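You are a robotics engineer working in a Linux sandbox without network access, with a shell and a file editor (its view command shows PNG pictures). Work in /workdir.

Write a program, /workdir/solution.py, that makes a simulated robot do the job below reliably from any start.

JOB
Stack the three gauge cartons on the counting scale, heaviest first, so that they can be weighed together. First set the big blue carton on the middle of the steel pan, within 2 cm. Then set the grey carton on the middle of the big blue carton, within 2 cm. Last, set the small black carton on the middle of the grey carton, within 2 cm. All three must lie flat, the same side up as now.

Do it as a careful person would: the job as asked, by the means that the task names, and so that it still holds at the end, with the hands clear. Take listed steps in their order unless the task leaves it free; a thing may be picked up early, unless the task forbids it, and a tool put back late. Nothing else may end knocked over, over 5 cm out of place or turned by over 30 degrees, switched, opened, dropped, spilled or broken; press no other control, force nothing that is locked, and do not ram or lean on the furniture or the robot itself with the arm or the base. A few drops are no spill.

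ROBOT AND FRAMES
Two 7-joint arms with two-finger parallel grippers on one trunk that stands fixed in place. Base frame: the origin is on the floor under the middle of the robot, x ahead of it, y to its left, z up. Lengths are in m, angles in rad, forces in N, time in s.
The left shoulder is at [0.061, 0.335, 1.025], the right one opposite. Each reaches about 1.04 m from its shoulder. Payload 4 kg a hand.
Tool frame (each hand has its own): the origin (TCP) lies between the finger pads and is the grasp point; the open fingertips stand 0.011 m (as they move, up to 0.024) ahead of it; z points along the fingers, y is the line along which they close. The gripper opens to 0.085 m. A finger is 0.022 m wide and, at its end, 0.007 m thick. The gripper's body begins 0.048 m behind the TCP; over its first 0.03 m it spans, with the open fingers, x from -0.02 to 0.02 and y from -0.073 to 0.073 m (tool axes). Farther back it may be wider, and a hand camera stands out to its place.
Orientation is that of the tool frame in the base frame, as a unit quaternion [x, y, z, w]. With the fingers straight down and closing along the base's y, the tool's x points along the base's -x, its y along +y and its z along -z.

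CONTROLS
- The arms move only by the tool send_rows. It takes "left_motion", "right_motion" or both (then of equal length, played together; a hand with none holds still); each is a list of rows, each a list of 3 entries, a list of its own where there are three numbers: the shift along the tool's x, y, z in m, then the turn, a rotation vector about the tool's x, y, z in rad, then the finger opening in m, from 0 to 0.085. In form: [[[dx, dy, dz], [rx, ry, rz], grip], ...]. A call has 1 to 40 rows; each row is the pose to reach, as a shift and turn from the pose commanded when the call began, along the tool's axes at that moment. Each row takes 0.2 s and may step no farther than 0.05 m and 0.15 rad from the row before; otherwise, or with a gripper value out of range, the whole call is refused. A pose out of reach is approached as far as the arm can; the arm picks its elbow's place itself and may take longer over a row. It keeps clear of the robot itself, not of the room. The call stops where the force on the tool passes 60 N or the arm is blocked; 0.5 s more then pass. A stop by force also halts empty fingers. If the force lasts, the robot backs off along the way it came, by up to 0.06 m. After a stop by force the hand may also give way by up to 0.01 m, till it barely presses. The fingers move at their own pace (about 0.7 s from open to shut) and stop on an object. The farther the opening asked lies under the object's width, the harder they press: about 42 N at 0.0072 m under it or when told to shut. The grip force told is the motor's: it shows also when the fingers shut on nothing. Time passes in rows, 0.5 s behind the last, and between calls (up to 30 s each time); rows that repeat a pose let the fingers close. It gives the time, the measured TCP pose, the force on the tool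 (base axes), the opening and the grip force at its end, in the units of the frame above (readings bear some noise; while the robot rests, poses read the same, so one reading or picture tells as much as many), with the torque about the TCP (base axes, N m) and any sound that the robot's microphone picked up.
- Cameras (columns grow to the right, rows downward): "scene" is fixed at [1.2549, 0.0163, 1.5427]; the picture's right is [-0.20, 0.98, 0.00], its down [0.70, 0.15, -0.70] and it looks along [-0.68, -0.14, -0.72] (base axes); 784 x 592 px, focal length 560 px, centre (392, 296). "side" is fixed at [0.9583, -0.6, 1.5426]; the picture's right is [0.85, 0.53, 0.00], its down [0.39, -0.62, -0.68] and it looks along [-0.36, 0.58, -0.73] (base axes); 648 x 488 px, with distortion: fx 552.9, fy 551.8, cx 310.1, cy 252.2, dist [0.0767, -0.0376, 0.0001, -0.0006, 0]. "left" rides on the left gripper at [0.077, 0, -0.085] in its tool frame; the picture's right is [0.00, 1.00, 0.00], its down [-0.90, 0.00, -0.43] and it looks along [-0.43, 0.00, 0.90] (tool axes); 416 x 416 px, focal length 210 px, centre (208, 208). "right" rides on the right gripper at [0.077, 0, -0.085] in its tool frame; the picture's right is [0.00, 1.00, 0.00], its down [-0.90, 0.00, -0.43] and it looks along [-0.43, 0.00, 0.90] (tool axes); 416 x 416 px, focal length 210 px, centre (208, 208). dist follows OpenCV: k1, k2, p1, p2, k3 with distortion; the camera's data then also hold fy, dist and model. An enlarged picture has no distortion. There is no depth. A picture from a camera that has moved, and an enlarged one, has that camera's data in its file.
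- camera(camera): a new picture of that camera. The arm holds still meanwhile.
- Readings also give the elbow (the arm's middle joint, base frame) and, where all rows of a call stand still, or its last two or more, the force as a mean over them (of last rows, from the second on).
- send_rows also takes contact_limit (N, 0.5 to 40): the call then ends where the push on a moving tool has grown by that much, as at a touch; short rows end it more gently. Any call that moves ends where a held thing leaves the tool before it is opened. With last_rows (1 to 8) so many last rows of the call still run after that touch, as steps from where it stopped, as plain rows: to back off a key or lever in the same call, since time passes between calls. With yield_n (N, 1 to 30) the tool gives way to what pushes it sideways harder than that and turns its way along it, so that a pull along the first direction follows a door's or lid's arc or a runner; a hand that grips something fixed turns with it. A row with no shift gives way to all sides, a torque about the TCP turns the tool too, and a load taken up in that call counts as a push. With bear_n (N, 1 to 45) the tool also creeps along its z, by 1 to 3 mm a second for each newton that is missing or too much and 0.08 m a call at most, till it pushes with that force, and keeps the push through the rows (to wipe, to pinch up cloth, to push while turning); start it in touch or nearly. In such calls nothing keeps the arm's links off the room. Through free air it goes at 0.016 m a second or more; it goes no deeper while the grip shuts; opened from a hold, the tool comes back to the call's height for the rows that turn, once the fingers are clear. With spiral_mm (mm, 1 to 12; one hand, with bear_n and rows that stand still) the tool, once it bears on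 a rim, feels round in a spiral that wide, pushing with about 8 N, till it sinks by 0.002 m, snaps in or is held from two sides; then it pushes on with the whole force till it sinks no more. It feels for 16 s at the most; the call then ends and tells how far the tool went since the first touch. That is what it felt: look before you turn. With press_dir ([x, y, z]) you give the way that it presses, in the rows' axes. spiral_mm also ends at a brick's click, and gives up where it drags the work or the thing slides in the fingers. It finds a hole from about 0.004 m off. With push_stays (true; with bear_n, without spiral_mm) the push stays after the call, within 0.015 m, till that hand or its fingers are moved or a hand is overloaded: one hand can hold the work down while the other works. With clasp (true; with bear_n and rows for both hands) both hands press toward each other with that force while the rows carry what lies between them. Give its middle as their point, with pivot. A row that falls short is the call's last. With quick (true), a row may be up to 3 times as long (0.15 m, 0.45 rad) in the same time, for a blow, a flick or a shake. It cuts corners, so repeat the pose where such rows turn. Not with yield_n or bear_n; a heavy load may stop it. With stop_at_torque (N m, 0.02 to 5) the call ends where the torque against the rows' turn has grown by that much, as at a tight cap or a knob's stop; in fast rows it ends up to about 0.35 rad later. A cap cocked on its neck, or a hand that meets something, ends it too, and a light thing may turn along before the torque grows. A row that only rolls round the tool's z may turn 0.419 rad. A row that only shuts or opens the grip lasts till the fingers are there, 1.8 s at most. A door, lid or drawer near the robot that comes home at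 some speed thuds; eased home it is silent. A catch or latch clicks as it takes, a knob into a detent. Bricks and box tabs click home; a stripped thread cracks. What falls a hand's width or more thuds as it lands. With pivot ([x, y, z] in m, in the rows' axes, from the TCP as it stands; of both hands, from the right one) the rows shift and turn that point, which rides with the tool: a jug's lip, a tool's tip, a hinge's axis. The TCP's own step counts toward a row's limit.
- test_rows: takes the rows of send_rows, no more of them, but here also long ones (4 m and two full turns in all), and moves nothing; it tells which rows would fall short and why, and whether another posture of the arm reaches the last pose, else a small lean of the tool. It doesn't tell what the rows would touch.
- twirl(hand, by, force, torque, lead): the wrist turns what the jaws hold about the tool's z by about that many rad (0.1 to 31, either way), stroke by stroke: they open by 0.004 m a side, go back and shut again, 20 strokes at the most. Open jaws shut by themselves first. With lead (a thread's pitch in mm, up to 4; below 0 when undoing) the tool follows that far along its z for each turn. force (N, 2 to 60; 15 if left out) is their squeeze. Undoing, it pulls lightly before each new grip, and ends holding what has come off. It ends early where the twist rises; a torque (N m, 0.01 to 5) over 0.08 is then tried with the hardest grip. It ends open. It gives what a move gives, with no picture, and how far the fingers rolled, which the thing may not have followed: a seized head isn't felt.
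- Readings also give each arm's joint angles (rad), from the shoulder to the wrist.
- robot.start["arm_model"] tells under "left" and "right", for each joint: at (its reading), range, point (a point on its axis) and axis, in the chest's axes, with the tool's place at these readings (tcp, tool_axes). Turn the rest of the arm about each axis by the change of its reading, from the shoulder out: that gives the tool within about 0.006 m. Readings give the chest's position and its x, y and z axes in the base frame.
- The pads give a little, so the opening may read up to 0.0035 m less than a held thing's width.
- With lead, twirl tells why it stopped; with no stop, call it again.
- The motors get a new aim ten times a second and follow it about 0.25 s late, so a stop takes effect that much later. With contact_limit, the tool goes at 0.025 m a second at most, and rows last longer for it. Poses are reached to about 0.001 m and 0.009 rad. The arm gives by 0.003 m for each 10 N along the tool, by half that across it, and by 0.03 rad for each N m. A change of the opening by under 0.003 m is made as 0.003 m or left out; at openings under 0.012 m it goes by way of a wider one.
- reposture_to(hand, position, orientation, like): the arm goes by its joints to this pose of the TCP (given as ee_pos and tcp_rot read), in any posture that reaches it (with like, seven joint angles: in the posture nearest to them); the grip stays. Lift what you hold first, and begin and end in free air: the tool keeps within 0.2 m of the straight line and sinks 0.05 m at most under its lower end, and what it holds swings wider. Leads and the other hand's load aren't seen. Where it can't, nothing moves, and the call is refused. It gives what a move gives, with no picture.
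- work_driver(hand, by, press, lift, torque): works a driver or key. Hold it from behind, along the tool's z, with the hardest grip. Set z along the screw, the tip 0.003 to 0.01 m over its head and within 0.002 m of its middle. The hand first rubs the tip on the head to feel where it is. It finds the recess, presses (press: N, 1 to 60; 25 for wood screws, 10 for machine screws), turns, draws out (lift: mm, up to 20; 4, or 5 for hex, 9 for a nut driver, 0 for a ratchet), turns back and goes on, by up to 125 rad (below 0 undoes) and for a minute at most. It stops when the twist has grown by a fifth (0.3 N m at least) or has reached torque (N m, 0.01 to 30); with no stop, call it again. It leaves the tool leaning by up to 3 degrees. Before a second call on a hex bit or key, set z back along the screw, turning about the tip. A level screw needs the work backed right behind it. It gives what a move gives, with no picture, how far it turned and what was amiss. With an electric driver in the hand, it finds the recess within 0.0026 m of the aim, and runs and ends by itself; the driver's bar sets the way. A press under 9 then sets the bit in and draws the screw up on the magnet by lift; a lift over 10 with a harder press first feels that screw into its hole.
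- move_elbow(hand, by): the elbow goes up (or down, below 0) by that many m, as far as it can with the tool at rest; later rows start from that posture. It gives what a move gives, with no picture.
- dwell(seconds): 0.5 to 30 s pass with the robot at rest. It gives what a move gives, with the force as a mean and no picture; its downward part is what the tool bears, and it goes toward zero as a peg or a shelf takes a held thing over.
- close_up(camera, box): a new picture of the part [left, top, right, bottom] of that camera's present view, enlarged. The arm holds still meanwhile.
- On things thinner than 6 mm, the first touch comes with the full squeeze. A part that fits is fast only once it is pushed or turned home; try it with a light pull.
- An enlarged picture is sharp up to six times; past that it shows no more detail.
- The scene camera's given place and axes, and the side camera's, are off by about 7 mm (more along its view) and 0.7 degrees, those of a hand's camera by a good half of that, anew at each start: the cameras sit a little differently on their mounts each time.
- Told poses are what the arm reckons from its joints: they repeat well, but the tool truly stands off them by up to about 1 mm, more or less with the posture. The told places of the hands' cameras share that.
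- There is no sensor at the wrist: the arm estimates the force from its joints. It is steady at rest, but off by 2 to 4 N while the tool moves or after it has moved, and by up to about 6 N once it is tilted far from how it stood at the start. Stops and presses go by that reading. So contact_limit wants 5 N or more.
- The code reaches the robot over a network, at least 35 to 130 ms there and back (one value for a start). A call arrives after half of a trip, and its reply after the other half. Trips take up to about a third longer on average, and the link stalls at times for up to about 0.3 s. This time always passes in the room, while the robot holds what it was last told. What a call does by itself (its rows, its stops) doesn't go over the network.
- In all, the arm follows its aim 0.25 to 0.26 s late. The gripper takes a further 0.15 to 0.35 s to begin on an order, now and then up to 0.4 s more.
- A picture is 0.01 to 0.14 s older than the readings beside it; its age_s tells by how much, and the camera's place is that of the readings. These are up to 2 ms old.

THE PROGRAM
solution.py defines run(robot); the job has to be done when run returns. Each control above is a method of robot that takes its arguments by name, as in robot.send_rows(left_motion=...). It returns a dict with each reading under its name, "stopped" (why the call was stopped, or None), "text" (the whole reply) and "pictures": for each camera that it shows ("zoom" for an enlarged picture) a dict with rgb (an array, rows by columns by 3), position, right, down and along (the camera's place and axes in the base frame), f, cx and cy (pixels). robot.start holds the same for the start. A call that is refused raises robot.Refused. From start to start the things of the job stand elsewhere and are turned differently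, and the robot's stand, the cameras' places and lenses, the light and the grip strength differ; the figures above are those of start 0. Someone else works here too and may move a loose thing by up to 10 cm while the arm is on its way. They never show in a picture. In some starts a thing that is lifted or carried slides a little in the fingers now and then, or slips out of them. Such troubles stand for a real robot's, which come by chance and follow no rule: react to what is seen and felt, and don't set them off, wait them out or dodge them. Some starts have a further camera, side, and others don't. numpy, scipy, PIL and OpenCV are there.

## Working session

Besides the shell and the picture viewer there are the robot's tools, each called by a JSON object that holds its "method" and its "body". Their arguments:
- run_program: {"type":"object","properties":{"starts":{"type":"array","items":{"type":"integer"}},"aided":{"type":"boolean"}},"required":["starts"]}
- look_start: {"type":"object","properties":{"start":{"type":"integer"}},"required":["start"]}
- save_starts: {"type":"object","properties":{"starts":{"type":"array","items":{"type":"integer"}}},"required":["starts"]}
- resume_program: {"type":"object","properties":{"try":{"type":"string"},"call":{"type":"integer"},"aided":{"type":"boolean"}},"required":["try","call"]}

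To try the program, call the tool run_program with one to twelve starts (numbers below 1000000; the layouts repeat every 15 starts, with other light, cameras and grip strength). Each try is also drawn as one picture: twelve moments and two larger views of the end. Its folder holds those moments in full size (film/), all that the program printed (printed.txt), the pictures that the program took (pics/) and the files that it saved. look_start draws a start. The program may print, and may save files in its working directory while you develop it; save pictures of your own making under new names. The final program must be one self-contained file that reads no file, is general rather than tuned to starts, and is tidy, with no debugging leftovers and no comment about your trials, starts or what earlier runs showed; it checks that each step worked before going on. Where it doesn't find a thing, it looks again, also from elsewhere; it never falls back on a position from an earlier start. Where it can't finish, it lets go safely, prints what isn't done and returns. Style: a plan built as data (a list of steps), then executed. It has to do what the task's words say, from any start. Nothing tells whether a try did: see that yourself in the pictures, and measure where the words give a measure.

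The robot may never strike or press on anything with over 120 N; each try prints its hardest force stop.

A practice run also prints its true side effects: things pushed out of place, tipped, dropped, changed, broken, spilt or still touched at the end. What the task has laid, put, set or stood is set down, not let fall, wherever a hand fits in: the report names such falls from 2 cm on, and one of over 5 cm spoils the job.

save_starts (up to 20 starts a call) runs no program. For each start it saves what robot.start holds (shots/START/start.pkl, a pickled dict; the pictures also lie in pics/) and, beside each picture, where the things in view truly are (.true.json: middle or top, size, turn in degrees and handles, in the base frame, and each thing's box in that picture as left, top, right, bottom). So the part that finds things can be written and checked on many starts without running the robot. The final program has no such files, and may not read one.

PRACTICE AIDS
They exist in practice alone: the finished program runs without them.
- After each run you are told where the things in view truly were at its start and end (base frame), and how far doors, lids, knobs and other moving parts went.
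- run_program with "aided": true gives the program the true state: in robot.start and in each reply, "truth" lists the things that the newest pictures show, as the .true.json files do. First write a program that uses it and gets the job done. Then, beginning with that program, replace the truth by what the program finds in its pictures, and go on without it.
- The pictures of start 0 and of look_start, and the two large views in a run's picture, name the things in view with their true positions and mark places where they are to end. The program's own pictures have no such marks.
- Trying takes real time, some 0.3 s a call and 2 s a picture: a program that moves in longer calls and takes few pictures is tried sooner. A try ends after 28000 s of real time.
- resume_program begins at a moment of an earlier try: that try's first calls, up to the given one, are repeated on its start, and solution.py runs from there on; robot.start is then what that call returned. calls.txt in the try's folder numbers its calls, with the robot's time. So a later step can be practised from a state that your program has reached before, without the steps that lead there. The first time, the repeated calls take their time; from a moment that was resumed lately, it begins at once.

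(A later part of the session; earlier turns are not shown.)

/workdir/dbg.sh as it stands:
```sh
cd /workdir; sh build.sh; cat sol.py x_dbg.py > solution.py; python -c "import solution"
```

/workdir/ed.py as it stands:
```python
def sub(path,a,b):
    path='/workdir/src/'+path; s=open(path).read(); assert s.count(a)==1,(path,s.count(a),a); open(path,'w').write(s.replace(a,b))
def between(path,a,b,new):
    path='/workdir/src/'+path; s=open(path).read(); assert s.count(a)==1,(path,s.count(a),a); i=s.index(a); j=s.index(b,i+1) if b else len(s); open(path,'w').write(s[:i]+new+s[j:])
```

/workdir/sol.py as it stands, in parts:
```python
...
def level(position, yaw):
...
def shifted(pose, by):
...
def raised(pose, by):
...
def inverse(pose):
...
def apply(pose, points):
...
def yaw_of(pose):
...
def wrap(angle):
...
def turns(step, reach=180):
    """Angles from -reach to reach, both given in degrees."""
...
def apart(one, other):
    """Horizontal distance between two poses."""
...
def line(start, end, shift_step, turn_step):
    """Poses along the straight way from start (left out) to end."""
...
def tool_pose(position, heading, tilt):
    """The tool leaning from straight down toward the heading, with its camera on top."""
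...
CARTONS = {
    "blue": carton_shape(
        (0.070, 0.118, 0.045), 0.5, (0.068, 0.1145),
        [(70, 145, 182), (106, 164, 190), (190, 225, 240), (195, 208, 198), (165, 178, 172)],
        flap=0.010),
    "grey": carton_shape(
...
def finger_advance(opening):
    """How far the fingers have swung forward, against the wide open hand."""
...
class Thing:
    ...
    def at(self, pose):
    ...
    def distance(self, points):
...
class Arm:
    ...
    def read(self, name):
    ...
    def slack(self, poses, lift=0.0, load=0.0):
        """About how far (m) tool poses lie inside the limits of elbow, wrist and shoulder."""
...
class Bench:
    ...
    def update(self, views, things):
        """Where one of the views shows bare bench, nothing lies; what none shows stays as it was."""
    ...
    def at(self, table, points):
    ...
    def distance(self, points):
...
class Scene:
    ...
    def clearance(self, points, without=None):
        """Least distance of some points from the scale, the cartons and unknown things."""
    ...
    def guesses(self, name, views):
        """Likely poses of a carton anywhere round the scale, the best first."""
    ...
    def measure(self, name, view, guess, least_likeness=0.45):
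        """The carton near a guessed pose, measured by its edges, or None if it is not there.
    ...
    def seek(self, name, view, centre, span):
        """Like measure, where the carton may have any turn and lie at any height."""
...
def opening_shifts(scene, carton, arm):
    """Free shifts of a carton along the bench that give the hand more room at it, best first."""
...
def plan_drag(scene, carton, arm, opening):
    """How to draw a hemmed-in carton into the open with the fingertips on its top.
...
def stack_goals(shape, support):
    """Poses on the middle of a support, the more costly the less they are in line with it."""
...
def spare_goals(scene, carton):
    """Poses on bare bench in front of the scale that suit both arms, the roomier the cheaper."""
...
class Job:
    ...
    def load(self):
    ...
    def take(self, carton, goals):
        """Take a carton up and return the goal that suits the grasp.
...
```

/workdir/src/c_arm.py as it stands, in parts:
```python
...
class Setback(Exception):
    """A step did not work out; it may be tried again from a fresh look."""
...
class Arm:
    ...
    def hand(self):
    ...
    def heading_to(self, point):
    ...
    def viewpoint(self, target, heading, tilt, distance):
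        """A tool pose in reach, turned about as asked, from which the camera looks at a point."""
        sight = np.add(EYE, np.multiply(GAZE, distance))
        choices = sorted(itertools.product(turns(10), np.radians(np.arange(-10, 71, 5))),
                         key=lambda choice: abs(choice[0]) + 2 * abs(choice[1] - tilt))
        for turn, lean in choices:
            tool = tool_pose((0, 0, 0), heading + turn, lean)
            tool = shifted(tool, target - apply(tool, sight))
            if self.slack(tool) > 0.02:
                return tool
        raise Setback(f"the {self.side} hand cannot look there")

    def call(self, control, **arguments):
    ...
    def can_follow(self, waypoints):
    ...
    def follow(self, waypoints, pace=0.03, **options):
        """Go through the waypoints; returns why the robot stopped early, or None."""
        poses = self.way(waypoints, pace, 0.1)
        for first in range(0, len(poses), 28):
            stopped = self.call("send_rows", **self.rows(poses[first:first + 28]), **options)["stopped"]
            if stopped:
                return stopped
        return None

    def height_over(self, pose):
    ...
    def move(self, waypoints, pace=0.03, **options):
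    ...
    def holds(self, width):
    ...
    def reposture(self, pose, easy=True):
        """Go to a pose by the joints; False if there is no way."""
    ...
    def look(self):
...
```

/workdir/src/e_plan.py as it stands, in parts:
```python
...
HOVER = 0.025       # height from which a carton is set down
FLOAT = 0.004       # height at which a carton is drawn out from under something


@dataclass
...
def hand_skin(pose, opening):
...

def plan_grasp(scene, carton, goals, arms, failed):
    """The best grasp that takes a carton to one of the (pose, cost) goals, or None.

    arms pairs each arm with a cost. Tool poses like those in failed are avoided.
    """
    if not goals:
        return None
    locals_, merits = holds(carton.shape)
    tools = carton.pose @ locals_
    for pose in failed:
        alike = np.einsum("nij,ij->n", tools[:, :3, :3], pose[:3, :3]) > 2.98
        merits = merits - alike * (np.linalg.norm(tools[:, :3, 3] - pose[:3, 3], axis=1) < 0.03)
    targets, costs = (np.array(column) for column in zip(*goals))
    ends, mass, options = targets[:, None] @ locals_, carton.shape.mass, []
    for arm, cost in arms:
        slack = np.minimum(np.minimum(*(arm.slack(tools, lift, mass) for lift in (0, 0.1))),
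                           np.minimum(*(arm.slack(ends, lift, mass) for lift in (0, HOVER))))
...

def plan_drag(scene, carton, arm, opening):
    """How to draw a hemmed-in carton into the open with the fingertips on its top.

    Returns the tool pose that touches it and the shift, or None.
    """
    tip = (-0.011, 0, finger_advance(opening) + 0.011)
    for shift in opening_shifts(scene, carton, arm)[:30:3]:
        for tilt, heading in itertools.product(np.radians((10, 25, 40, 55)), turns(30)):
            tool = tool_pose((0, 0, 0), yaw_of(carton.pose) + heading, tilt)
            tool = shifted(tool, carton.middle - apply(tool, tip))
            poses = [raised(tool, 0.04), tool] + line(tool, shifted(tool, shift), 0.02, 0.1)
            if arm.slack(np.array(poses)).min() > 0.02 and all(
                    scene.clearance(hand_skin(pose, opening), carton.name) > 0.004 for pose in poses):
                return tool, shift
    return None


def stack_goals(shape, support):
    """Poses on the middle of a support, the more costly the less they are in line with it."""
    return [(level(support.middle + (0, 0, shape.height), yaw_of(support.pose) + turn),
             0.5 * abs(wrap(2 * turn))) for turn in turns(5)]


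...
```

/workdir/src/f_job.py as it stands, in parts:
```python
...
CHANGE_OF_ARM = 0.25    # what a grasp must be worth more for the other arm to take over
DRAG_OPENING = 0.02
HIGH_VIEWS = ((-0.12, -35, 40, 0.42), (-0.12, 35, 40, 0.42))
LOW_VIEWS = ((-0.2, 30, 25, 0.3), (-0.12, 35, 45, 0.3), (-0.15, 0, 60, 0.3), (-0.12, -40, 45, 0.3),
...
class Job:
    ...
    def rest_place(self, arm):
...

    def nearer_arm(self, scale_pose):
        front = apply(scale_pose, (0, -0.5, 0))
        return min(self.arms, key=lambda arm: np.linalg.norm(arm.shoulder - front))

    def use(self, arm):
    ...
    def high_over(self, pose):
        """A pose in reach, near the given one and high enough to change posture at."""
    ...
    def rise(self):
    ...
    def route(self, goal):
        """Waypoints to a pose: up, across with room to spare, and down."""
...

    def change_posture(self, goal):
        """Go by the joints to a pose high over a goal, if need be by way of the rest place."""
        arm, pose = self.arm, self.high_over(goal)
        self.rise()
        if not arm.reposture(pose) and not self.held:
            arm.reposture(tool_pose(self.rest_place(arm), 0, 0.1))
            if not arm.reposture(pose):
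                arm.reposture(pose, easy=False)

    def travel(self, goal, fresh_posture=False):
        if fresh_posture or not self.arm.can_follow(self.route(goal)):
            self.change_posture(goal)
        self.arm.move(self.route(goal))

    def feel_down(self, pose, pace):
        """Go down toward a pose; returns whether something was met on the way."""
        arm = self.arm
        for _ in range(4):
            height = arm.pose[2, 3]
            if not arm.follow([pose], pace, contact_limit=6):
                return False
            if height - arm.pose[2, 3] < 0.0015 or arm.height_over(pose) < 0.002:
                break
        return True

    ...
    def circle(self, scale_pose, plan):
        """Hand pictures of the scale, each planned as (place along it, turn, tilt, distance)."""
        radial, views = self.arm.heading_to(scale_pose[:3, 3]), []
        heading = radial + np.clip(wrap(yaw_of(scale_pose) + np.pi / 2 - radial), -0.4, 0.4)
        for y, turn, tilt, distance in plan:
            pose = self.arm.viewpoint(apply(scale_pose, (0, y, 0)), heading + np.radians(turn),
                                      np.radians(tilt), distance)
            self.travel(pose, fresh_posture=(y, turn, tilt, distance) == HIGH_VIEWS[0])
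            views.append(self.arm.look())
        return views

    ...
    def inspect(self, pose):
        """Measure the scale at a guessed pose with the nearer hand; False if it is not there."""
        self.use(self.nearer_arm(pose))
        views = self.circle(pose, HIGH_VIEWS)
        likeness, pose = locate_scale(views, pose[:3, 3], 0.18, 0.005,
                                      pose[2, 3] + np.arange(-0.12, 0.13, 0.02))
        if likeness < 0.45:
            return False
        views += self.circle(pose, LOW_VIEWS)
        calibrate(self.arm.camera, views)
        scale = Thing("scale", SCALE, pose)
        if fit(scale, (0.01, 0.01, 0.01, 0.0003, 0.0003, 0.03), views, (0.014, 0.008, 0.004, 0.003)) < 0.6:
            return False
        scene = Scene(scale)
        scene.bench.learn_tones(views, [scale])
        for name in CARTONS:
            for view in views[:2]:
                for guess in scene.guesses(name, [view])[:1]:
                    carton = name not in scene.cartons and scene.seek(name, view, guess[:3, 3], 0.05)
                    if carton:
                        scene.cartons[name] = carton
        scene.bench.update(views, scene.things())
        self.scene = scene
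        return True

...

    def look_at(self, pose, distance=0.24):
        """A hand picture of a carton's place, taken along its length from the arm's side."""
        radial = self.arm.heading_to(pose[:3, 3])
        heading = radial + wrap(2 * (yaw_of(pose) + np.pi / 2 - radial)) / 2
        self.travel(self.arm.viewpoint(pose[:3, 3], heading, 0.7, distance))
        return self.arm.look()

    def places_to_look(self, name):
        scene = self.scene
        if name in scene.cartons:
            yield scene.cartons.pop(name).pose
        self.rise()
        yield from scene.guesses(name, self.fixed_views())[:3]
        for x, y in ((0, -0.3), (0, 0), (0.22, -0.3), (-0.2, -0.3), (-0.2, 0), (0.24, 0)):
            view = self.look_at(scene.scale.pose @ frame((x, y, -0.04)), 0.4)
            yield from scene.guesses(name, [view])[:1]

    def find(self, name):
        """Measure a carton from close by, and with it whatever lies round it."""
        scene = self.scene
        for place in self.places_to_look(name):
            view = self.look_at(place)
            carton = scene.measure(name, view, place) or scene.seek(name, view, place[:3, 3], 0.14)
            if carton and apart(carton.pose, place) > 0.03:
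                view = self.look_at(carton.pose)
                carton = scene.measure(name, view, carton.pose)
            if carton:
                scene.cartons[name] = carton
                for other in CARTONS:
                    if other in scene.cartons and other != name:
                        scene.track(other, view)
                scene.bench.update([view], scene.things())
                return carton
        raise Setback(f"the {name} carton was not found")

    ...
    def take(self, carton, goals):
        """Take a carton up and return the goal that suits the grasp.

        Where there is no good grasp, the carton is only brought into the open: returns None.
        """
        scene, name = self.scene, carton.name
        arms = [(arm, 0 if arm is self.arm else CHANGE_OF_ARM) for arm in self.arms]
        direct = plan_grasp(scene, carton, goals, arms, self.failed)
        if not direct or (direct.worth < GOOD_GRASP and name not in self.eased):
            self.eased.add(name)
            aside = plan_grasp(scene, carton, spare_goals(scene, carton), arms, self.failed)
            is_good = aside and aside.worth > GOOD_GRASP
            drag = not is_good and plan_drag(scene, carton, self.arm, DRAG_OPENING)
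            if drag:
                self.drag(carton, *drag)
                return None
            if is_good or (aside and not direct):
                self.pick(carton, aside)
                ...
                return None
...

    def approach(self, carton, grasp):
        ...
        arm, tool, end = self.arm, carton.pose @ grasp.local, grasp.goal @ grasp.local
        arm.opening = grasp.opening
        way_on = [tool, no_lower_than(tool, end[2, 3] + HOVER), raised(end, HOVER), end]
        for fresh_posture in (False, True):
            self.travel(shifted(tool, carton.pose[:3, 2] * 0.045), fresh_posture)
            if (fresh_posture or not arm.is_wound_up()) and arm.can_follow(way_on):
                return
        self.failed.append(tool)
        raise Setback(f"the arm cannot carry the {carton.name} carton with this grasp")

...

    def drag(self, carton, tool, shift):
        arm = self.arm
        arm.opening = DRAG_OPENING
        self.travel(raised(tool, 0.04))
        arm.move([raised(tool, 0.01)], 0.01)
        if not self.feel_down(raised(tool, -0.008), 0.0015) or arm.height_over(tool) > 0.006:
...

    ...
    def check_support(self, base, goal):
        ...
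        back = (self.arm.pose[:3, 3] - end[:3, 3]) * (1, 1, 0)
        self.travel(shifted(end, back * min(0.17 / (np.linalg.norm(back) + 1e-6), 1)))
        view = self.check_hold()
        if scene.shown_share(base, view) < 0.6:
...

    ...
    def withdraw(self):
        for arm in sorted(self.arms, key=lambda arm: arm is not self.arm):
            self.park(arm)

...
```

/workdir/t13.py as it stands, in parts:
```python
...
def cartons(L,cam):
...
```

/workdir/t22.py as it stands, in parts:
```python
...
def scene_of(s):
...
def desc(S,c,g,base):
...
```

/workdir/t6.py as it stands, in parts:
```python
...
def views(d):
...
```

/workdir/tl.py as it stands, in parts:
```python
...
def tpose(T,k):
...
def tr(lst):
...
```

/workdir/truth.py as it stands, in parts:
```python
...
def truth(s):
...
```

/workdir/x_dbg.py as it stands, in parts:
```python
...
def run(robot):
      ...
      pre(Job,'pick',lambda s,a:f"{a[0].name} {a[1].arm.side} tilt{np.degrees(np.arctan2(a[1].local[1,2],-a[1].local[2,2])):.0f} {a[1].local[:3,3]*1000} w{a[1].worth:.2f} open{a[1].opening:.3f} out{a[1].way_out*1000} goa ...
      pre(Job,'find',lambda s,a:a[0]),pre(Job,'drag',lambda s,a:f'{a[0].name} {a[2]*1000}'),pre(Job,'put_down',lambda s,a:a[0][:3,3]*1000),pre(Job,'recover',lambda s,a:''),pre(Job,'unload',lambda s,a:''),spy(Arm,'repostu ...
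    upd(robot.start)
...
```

```bash
cd /workdir; python - <<'E'
from ed import *
between('f_job.py','    def change_posture(','    def feel_down(','''    def change_posture(self, goal):
        """Go by the joints to a pose high over a goal, if need be by way of the rest place."""
        arm, pose = self.arm, self.high_over(goal)
        self.rise()
        if arm.reposture(pose):
            return True
        arm.reposture(tool_pose(self.rest_place(arm), 0, 0.1))
        return arm.reposture(pose) or arm.reposture(pose, easy=False)

    def has_way_to(self, goal):
        return self.arm.can_follow(self.route(goal))

    def travel(self, goal, fresh_posture=False):
        """Go to a pose; the arm changes its posture for that only with an empty hand."""
        if fresh_posture or not self.has_way_to(goal):
            if self.held or not (self.change_posture(goal) or self.has_way_to(goal)):
                raise Setback(f"the {self.arm.side} arm has no way there")
        self.arm.move(self.route(goal))

''')
sub('f_job.py','''        arm.opening = grasp.opening
        way_on''','''        arm.opening = grasp.opening
        self.failed.append(tool)
        way_on''')
sub('f_job.py','''and arm.can_follow(way_on):
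                return
        self.failed.append(tool)
''','''and arm.can_follow(way_on):
                self.failed.pop()
                return
''')
sub('f_job.py','''        self.travel(shifted(end, back * min(0.17 / (np.linalg.norm(back) + 1e-6), 1)))
''','''        lookout = shifted(end, back * min(0.17 / (np.linalg.norm(back) + 1e-6), 1))
        if self.has_way_to(lookout):
            self.arm.move(self.route(lookout))
''')
between('f_job.py','    def look_at(','    def places_to_look(','''    def look_at(self, pose, distance=0.24):
        """A hand picture of a carton's place, taken along its length from the arm's side."""
        for arm in self.arms_in_turn():
            radial = arm.heading_to(pose[:3, 3])
            heading = radial + wrap(2 * (yaw_of(pose) + np.pi / 2 - radial)) / 2
            tool = arm.viewpoint(pose[:3, 3], heading, 0.7, distance)
            if tool is not None:
                self.use(arm)
                self.travel(tool)
                return arm.look()
        return None

''')
sub('f_job.py','''            yield from scene.guesses(name, [view])[:1]
''','''            yield from scene.guesses(name, [view] if view else [])[:1]
''')
between('f_job.py','            view = self.look_at(place)\n','            if carton:\n                scene.cartons[name] = carton\n                for other','''            view = self.look_at(place)
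            carton = view and (scene.measure(name, view, place)
                               or scene.seek(name, view, place[:3, 3], 0.14))
            if carton and apart(carton.pose, place) > 0.03:
                view = self.look_at(carton.pose) or view
                carton = scene.measure(name, view, carton.pose)
''')
sub('f_job.py','''        for arm in sorted(self.arms, key=lambda arm: arm is not self.arm):
''','''        for arm in self.arms_in_turn():
''')
sub('f_job.py','''    def nearer_arm(''','''    def arms_in_turn(self):
        return sorted(self.arms, key=lambda arm: arm is not self.arm)

    def nearer_arm(''')
sub('f_job.py','''            self.travel(pose, fresh_posture=(y, turn, tilt, distance) == HIGH_VIEWS[0])
            views.append(self.arm.look())
''','''            if pose is not None:
                self.travel(pose, fresh_posture=(y, turn, tilt, distance) == HIGH_VIEWS[0])
                views.append(self.arm.look())
''')
sub('f_job.py','''        views = self.circle(pose, HIGH_VIEWS)
''','''        views = self.circle(pose, HIGH_VIEWS)
        if not views:
            return False
''')
sub('c_arm.py','''        raise Setback(f"the {self.side} hand cannot look there")
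''','''        return None
''')
sub('c_arm.py','''"""A tool pose in reach, turned about as asked, from which the camera looks at a point."""''','''"""A tool pose in reach, turned about as asked, whose camera looks at a point, or None."""''')
sub('e_plan.py','''    if not goals:
        return None
    locals_, merits = holds(carton.shape)
''','''    goals = [(pose, cost + turning_cost(carton.pose, pose)) for pose, cost in goals]
    if not goals:
        return None
    locals_, merits = holds(carton.shape)
''')
sub('e_plan.py','''def plan_grasp(''','''def turning_cost(start, end):
    """Wide turns strain the wrist, and a half turn might go either way round."""
    turn = abs(wrap(yaw_of(end) - yaw_of(start)))
    return 0.4 * max(turn - np.pi / 2, 0) + (turn > 3.0)


def plan_grasp(''')
E
sh dbg.sh; cat t22.py | head -40; cat t27.py
```

```text
from tl import *
D=pickle.load(open('bench.pkl','rb'))
def scene_of(s):
    d=start(s); T=truth(s); S=Scene(Thing('scale',SCALE,tpose(T,'pan'))); b=S.bench
    loc=apply(inverse(S.scale.pose),b.points); b.to_clutter=np.ones(b.near_scale.shape); b.to_edge=ndimage.distance_transform_edt((loc[...,0]>-.228)&(loc[...,1]>-.42))*b.CELL
    S.cartons={k:Thing(k,CARTONS[k],tpose(T,k)) for k in CARTONS}
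    return S,[Arm(None,h,d) for h in('left','right')]
def desc(S,c,g,base):
    if g is None: return 'None'
    sk=hand_skin(g.local,c.shape.width); tool=c.pose@g.local; w=g.way_out
    return f'{g.arm.side[0].upper()} w{g.worth:.2f} tilt{np.degrees(np.arctan2(g.local[1,2],-g.local[2,2])):.0f} y{g.local[1,3]*1000:.0f} d{-sk[:,2].min()*1000:.0f} cl{S.clearance(hand_skin(tool,g.opening),c.name)*1000:.0f} yaw{np.degrees(wrap(yaw_of(g.goal)-yaw_of(base.pose))):.0f} sl{g.arm.slack(g.goal@g.local,0,c.shape.mass)*1000:.0f}'+(f' out{w[:2]*1000}' if w.any() else '')
if __name__=='__main__':
  for s in range(15):
    S,arms=scene_of(s); base=S.scale; out=f'{s:2d}'
    for k in CARTONS:
        c=S.cartons[k]; G=[plan_grasp(S,c,stack_goals(c.shape,base),[(a,0)],[]) for a in arms]
        out+=f'\n   {k:5s} '+' | '.join(desc(S,c,g,base) for g in G)
        g=max([g for g in G if g],key=lambda g:g.worth-.6*(g.arm.side=='left'),default=None)
        base=S.cartons[k]=c.at(g.goal if g else stack_goals(c.shape,base)[36][0])
    print(out)
from t22 import *
seed=int(sys.argv[1]); rng=np.random.default_rng(seed)
class Fake(Job):
    def __init__(s,S,arms): s.scene,s.arms,s.arm,s.failed,s.eased,s.held,s.log=S,arms,arms[1],[],set(),None,[]
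    def pick(s,c,g): s.arm=g.arm; s.held=s.scene.cartons.pop(c.name); s.log.append(f'{c.name[:3]}:{g.arm.side[0]}{g.worth:.1f}')
    def put_down(s,goal): s.scene.cartons[s.held.name]=s.held.at(goal); s.held=None
    def drag(s,c,tool,shift): s.scene.cartons[c.name]=c.at(shifted(c.pose,shift*.85)); s.log.append(f'drag{np.linalg.norm(shift)*100:.0f}')
for n in range(int(sys.argv[2])):
    s=rng.integers(15); S,arms=scene_of(s); S.cartons={}; b=S.bench
    loc=apply(inverse(S.scale.pose),b.points); b.to_clutter=ndimage.distance_transform_edt(~((loc[...,0]>.19)&(loc[...,0]<.37)&(loc[...,1]>-.36)&(loc[...,1]<-.19)))*b.CELL
    where=[]
    for k in CARTONS:
        while True:
            u,v,a=rng.uniform(-.21,.22),rng.uniform(-.39,0),rng.choice([0,0,rng.uniform(-1.6,1.6)])
            c=Thing(k,CARTONS[k],S.scale.pose@level((u,v,CARTONS[k].height-SCALE.height),a))
            if S.clearance(c.skin+(0,0,.003))>.003 and b.at(b.to_edge,[c.middle])[0]>.03 and b.at(b.to_edge,c.skin).min()>0: break
        S.cartons[k]=c; where.append((round(u,3),round(v,3),round(np.degrees(a))))
    J=Fake(S,arms); base=S.scale; ok=True; t0=time.time()
    for k in CARTONS:
        for t in range(6):
            try: goal=J.take(S.cartons[k],stack_goals(CARTONS[k],base))
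            except Setback as e: J.log.append(str(e)); ok=False; break
            if J.held: J.put_down(goal); base=S.cartons[k]; break
        else: ok=False
        if not ok: break
    if not ok or len(J.log)>5: print('ok  ' if ok else 'FAIL',s,[tuple(map(float,w)) for w in where],' '.join(J.log),f'{time.time()-t0:.0f}s',flush=True)
print('done')
```

```bash
cd /workdir; cat truth.py | head -30; python - <<'E'
import json,glob
f=sorted(glob.glob('/workdir/shots/2/**/*scene*.true.json',recursive=True)); print(f)
for t in json.load(open(f[0])) if isinstance(json.load(open(f[0])),list) else json.load(open(f[0])).get('things'):
    print({k:v for k,v in t.items() if k in('name','centre','top','size','yaw')})
E
```

```text
import json,glob,pickle,numpy as np
def truth(s):
    out={}
    for f in sorted(glob.glob(f'/workdir/shots/{s}/pics/*.true.json')):
        for t in json.load(open(f))['things']:
            n=t['name']
            if n=='gauge carton':
                h=t['size'][2]
                n='blue' if h>0.04 else 'grey' if h>0.026 else 'black'
            elif n=='counting scale pan': n='pan'
            out.setdefault(n,t)
    return out
def start(s): return pickle.load(open(f'/workdir/shots/{s}/start.pkl','rb'))
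['/workdir/shots/2/pics/000_scene.true.json']
{'name': 'gauge carton', 'centre': [0.448, -0.098, 0.822], 'size': [0.07, 0.13, 0.045], 'yaw': -45.0}
{'name': 'counting scale pan', 'top': [0.778, 0.099, 0.888], 'size': [0.22, 0.2], 'yaw': -45.0}
{'name': 'gauge carton', 'centre': [0.532, -0.156, 0.817], 'size': [0.05, 0.12, 0.034], 'yaw': -45.0}
{'name': 'gauge carton', 'centre': [0.73, -0.24, 0.809], 'size': [0.049, 0.09, 0.018], 'yaw': -45.0}
{'name': 'counting scale tare button', 'centre': [0.568, 0.016, 0.847]}
{'name': 'counting scale one piece button', 'centre': [0.617, -0.033, 0.847]}
{'name': 'scale pan', 'centre': [0.778, 0.099, 0.883]}
{'name': 'counting scale power switch', 'centre': [0.682, -0.11, 0.845]}
```

```bash
cd /workdir; cat > t32.py <<'E'
from tl import *
import glob
# moves of cartons between pictures while nothing was gripped
for d in sorted(glob.glob('runs/01[0134]_*')):
    L=pickle.load(open(d+'/log.pkl','rb')); last={}; txt=open(d+'/dbg.txt').read().splitlines(); pan=None
    for e in L: pan=tr(e['truth']).get('pan',pan)
    P=inverse(tpose({'pan':pan},'pan')); touched=[]; flag=False
    for l in txt:
        if 'pic#' in l: touched.append(flag); flag=False
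        if l.startswith('DRAG') or (' g 1' in l or ' g 2' in l): flag=True
    acc={k:False for k in CARTONS}
    for e,t in zip(L,touched):
        T=tr(e['truth'])
        for k in CARTONS:
            acc[k]|=t
            if k in T:
                p=apply(P,T[k]['centre'])
                if k in last and not acc[k] and np.linalg.norm(p-last[k][0])>.008: print(d[9:],k,(last[k][0]*100).round(),'->',(p*100).round(),round(np.linalg.norm(p-last[k][0])*100),'cm',T[k]['yaw']-last[k][1],'deg')
                last[k]=(p,T[k]['yaw']); acc[k]=False
for s in range(15):
    T=truth(s); P=inverse(tpose(T,'pan')); print(s,*[(apply(P,T[k]['centre'])[:2]*100).round() for k in CARTONS],[(apply(P,t['centre'])[:2]*100).round() for n,t in T.items() if 'nut' in n or 'tray' in n])
E
python t32.py
```

```text
start4 blue [-10. -32.  -7.] -> [ -3. -35.  -7.] 8 cm 3.0 deg
start6 grey [  1. -29.  -7.] -> [ -4. -29.  -7.] 5 cm -1.0 deg
start7 grey [ -6. -30.  -7.] -> [-12. -32.  -7.] 6 cm 3.0 deg
start15 grey [ -0. -30.  -7.] -> [ -7. -34.  -7.] 7 cm 1.0 deg
start17 blue [ -9. -37.  -7.] -> [-10. -32.  -7.] 5 cm -1.0 deg
start18 black [  6. -25.  -8.] -> [ -0. -26.  -8.] 6 cm 0.0 deg
start18 black [ -0. -26.  -8.] -> [ -3. -27.  -8.] 2 cm -2.0 deg
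start21 blue [-15. -33.  -7.] -> [ -9. -33.  -7.] 6 cm 2.0 deg
start23 blue [-10. -37.  -7.] -> [-19. -32.  -7.] 10 cm -1.0 deg
start26 blue [ -9. -30.  -7.] -> [-14. -29.  -7.] 6 cm 1.0 deg
start27 blue [-11. -29.  -7.] -> [ -7. -33.  -7.] 5 cm -1.0 deg
start106 blue [-16. -30.  -7.] -> [-18. -34.  -7.] 5 cm 0.0 deg
start111 grey [  1. -29.  -7.] -> [ -8. -28.  -7.] 9 cm -7.0 deg
start116 blue [ -9. -30.  -7.] -> [-15. -31.  -7.] 6 cm 0.0 deg
start136 blue [-16. -30.  -7.] -> [-17. -34.  -7.] 5 cm 0.0 deg
start140 grey [  0. -32.  -7.] -> [ -9. -32.  -7.] 9 cm 0.0 deg
start151 blue [-16. -30.  -7.] -> [-19. -32.  -7.] 4 cm -1.0 deg
start157 black [ 15. -33.  -8.] -> [ 12. -26.  -8.] 7 cm 1.0 deg
0 [-14. -32.] [ -0. -30.] [ 18. -39.] []
1 [-16. -30.] [ -9. -29.] [ 19. -10.] []
2 [ -9. -37.] [  1. -35.] [ 21. -27.] []
3 [-19. -23.] [ -8. -35.] [  6. -25.] [array([ 20., -30.])]
4 [-10. -32.] [  5. -29.] [ 14. -34.] [array([ 23., -34.])]
5 [-19. -12.] [  0. -32.] [ 11. -26.] []
6 [-15. -33.] [  1. -29.] [  9. -33.] []
7 [-18. -25.] [ -6. -30.] [ 15. -33.] []
8 [-10. -37.] [ -1. -35.] [ 10. -34.] [array([ 20., -30.])]
9 [-18. -29.] [  8. -29.] [ 15. -30.] []
10 [-20. -28.] [ -6. -36.] [  7. -30.] []
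11 [ -9. -30.] [ -1. -38.] [ 17. -22.] [array([ 26., -30.])]
12 [-11. -29.] [  2. -29.] [ 18. -24.] []
13 [-15. -28.] [ -2. -27.] [ 11. -35.] [array([ 20., -30.])]
14 [ -3. -37.] [  4. -36.] [ 19. -32.] []
```

```bash
cd /workdir; cat > t33.py <<'E'
from t22 import *
import glob
seed=int(sys.argv[1]); rng=np.random.default_rng(seed)
B={int(d.split('start')[-1])%15:d for d in sorted(glob.glob('runs/01[01]_*'))}
class Fake(Job):
    def __init__(s,S,arms): s.scene,s.arms,s.arm,s.failed,s.eased,s.held,s.log=S,arms,arms[1],[],set(),None,[]
    def pick(s,c,g): s.arm=g.arm; s.held=s.scene.cartons.pop(c.name); s.log.append(f'{c.name[:3]}:{g.arm.side[0]}{g.worth:.1f}')
    def put_down(s,goal): s.scene.cartons[s.held.name]=s.held.at(goal); s.held=None
    def drag(s,c,tool,shift): s.scene.cartons[c.name]=c.at(shifted(c.pose,shift*.85)); s.log.append(f'drag{np.linalg.norm(shift)*100:.0f}')
def real(s):
    S,arms=scene_of(s); b=S.bench; b.strangeness=pickle.load(open(B[s]+'/bench.pkl','rb')).astype(float); b.to_edge=None
    b.strangeness[~np.isfinite(b.strangeness)&(S.scale.distance(b.points)>.004)&b.near_scale]=0; b.update([],[S.scale]); return S,arms
def play(J,S,moved,pose,todo=CARTONS):
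    base=S.scale
    for k in CARTONS:
        if k==moved: S.cartons[k]=S.cartons[k].at(pose)
        for t in range(6):
            try: goal=J.take(S.cartons[k],stack_goals(CARTONS[k],base))
            except Setback as e: J.log.append(str(e)); return False
            if J.held: J.put_down(goal); base=S.cartons[k]; break
        else: return False
    return True
if __name__=='__main__':
  N=0
  for n in range(int(sys.argv[2])):
    s=int(rng.integers(15)); S,arms=real(s); b=S.bench; k=str(rng.choice(list(CARTONS),p=[.3,.2,.5])); c0=S.cartons[k]; keep=dict(S.cartons)
    S.cartons={j:c for j,c in keep.items() if list(CARTONS).index(j)>=list(CARTONS).index(k)}
    for _ in range(200):
        a=rng.uniform(0,7); c=c0.at(shifted(c0.pose,rng.uniform(.04,.1)*np.array([np.cos(a),np.sin(a),0]))@level((0,0,0),rng.normal(0,.08)))
        if S.clearance(c.skin+(0,0,.004),k)>.0035 and b.at(b.to_edge,[c.middle])[0]>.03: break
    else: continue
    S.cartons=keep; J=Fake(S,arms); t0=time.time(); ok=play(J,S,k,c.pose); N+=1
    loc=inverse(S.scale.pose)@c.pose
    if not ok or len(J.log)>5: print('ok  ' if ok else 'FAIL',s,k,(loc[:2,3]*1000).round(),round(np.degrees(yaw_of(loc))),' '.join(J.log),f'{time.time()-t0:.0f}s',flush=True)
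  print('done',N)
E
export OMP_NUM_THREADS=1 OPENBLAS_NUM_THREADS=1; (timeout 560 python t33.py 1 80 > m1.txt 2>&1 &); timeout 560 python t33.py 2 80 > m2.txt 2>&1; sleep 5; cat m1.txt m2.txt
```

```text
FAIL 7 black [ 161. -263.] 7 blu:l1.8 gre:l2.6 the fingers have no room at the black carton 3s
done 80
```

```bash
cd /workdir; sleep 30; cat m1.txt m2.txt; cat > t34.py <<'E'
import sys; sys.argv=[0,1]
from t33 import *
from PIL import Image
S,arms=real(7); b=S.bench
c=S.cartons['black']=S.cartons['black'].at(S.scale.pose@level((.161,-.263,.018-.088),np.radians(7)))
S.cartons['blue']=S.cartons['blue'].at(raised(S.scale.pose,.045)); S.cartons['grey']=S.cartons['grey'].at(raised(S.scale.pose,.079))
print(c.middle,S.clearance(c.skin+(0,0,.004),'black'))
for a in arms:
    print(a.side,'direct',desc(S,c,plan_grasp(S,c,stack_goals(c.shape,S.cartons['grey']),[(a,0)],[]),S.scale),'aside',desc(S,c,plan_grasp(S,c,spare_goals(S,c),[(a,0)],[]),S.scale))
    sh=opening_shifts(S,c,a); print(len(sh),[(x@S.scale.pose[:3,:3]*1000)[:2] for x in sh[:30:3]]); print(plan_drag(S,c,a,.02))
E
python t34.py
```

```text
done 80
FAIL 7 black [ 161. -263.] 7 blu:l1.8 gre:l2.6 the fingers have no room at the black carton 3s
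done 80
[ 0.8 -0.2  0.8] 0.00375
left direct None aside None
182 [array([-29.8,  -3.7]), array([-27.6,  11.7]), array([-30. ,   0.3]), array([-37.1, -15. ]), array([-28.5, -28. ]), array([-40. ,   0.3]), array([-48.4, -12.5]), array([-39.9, -30.1]), array([-25.4, -43.1]), array([-59.6,  -7.3])]
None
right direct None aside None
182 [array([-29.8,  -3.7]), array([-27.6,  11.7]), array([-30. ,   0.3]), array([-37.1, -15. ]), array([-28.5, -28. ]), array([-40. ,   0.3]), array([-48.4, -12.5]), array([-39.9, -30.1]), array([-25.4, -43.1]), array([-59.6,  -7.3])]
(array([[ 0.9, -0.1,  0.4,  0.8],
       [-0.1, -1. , -0.1, -0.2],
       [ 0.4,  0. , -0.9,  0.8],
       [ 0. ,  0. ,  0. ,  1. ]]), array([-0.,  0.,  0.]))
```

```bash
cd /workdir; python - <<'E'
from ed import *
between('e_plan.py','def plan_drag(','def stack_goals(','''def plan_drag(scene, carton, arms):
    """How to draw a hemmed-in carton into the open with the fingertips on its top.

    Returns the first of the arms that can, the tool pose that touches it and the shift, or None.
    """
    tip = (-0.011, 0, finger_advance(DRAG_OPENING) + 0.011)
    for arm in arms:
        for shift, tilt, heading in itertools.product(opening_shifts(scene, carton, arm)[:30:3],
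                                                      np.radians((10, 25, 40, 55)), turns(30)):
            tool = tool_pose((0, 0, 0), yaw_of(carton.pose) + heading, tilt)
            tool = shifted(tool, carton.middle - apply(tool, tip))
            poses = [raised(tool, 0.04), tool] + line(tool, shifted(tool, shift), 0.02, 0.1)
            hands = (hand_skin(pose, DRAG_OPENING) for pose in poses)
            if arm.slack(np.array(poses)).min() > 0.02 and all(
                    scene.clearance(hand, carton.name) > 0.004 for hand in hands):
                return arm, tool, shift
    return None


''')
sub('e_plan.py','''FLOAT = 0.004       # height at which a carton is drawn out from under something
''','''FLOAT = 0.004       # height at which a carton is drawn out from under something
DRAG_OPENING = 0.02
''')
sub('f_job.py','DRAG_OPENING = 0.02\n','')
sub('f_job.py','''            drag = not is_good and plan_drag(scene, carton, self.arm, DRAG_OPENING)
''','''            drag = not is_good and plan_drag(scene, carton, self.arms_in_turn()[:1 if direct else 2])
''')
sub('f_job.py','''    def drag(self, carton, tool, shift):
        arm = self.arm
        arm.opening = DRAG_OPENING
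        self.travel(raised(tool, 0.04))
''','''    def drag(self, carton, arm, tool, shift):
        self.use(arm)
        arm.opening = DRAG_OPENING
        self.travel(raised(tool, 0.04))
        seen = self.scene.seek(carton.name, arm.look(), carton.middle, 0.12)
        if seen and apart(seen.pose, carton.pose) > 0.012:
            raise Setback(f"the {carton.name} carton is no longer where it was")
''')
E
sed -i 's/{a\[0\].name} {a\[2\]\*1000}/{a[0].name} {a[1].side} {a[3]*1000}/' x_dbg.py; sed -i 's/def drag(s,c,tool,shift): /def drag(s,c,arm,tool,shift): s.arm=arm; /' t33.py t27.py; sh dbg.sh
export OMP_NUM_THREADS=1 OPENBLAS_NUM_THREADS=1; (timeout 560 python t33.py 3 120 > m1.txt 2>&1 &); timeout 560 python t33.py 2 120 > m2.txt 2>&1; sleep 15; cat m1.txt m2.txt
```

```text
done 120
```

```bash
cd /workdir; sleep 20; cat m1.txt
```

```text
done 120
```

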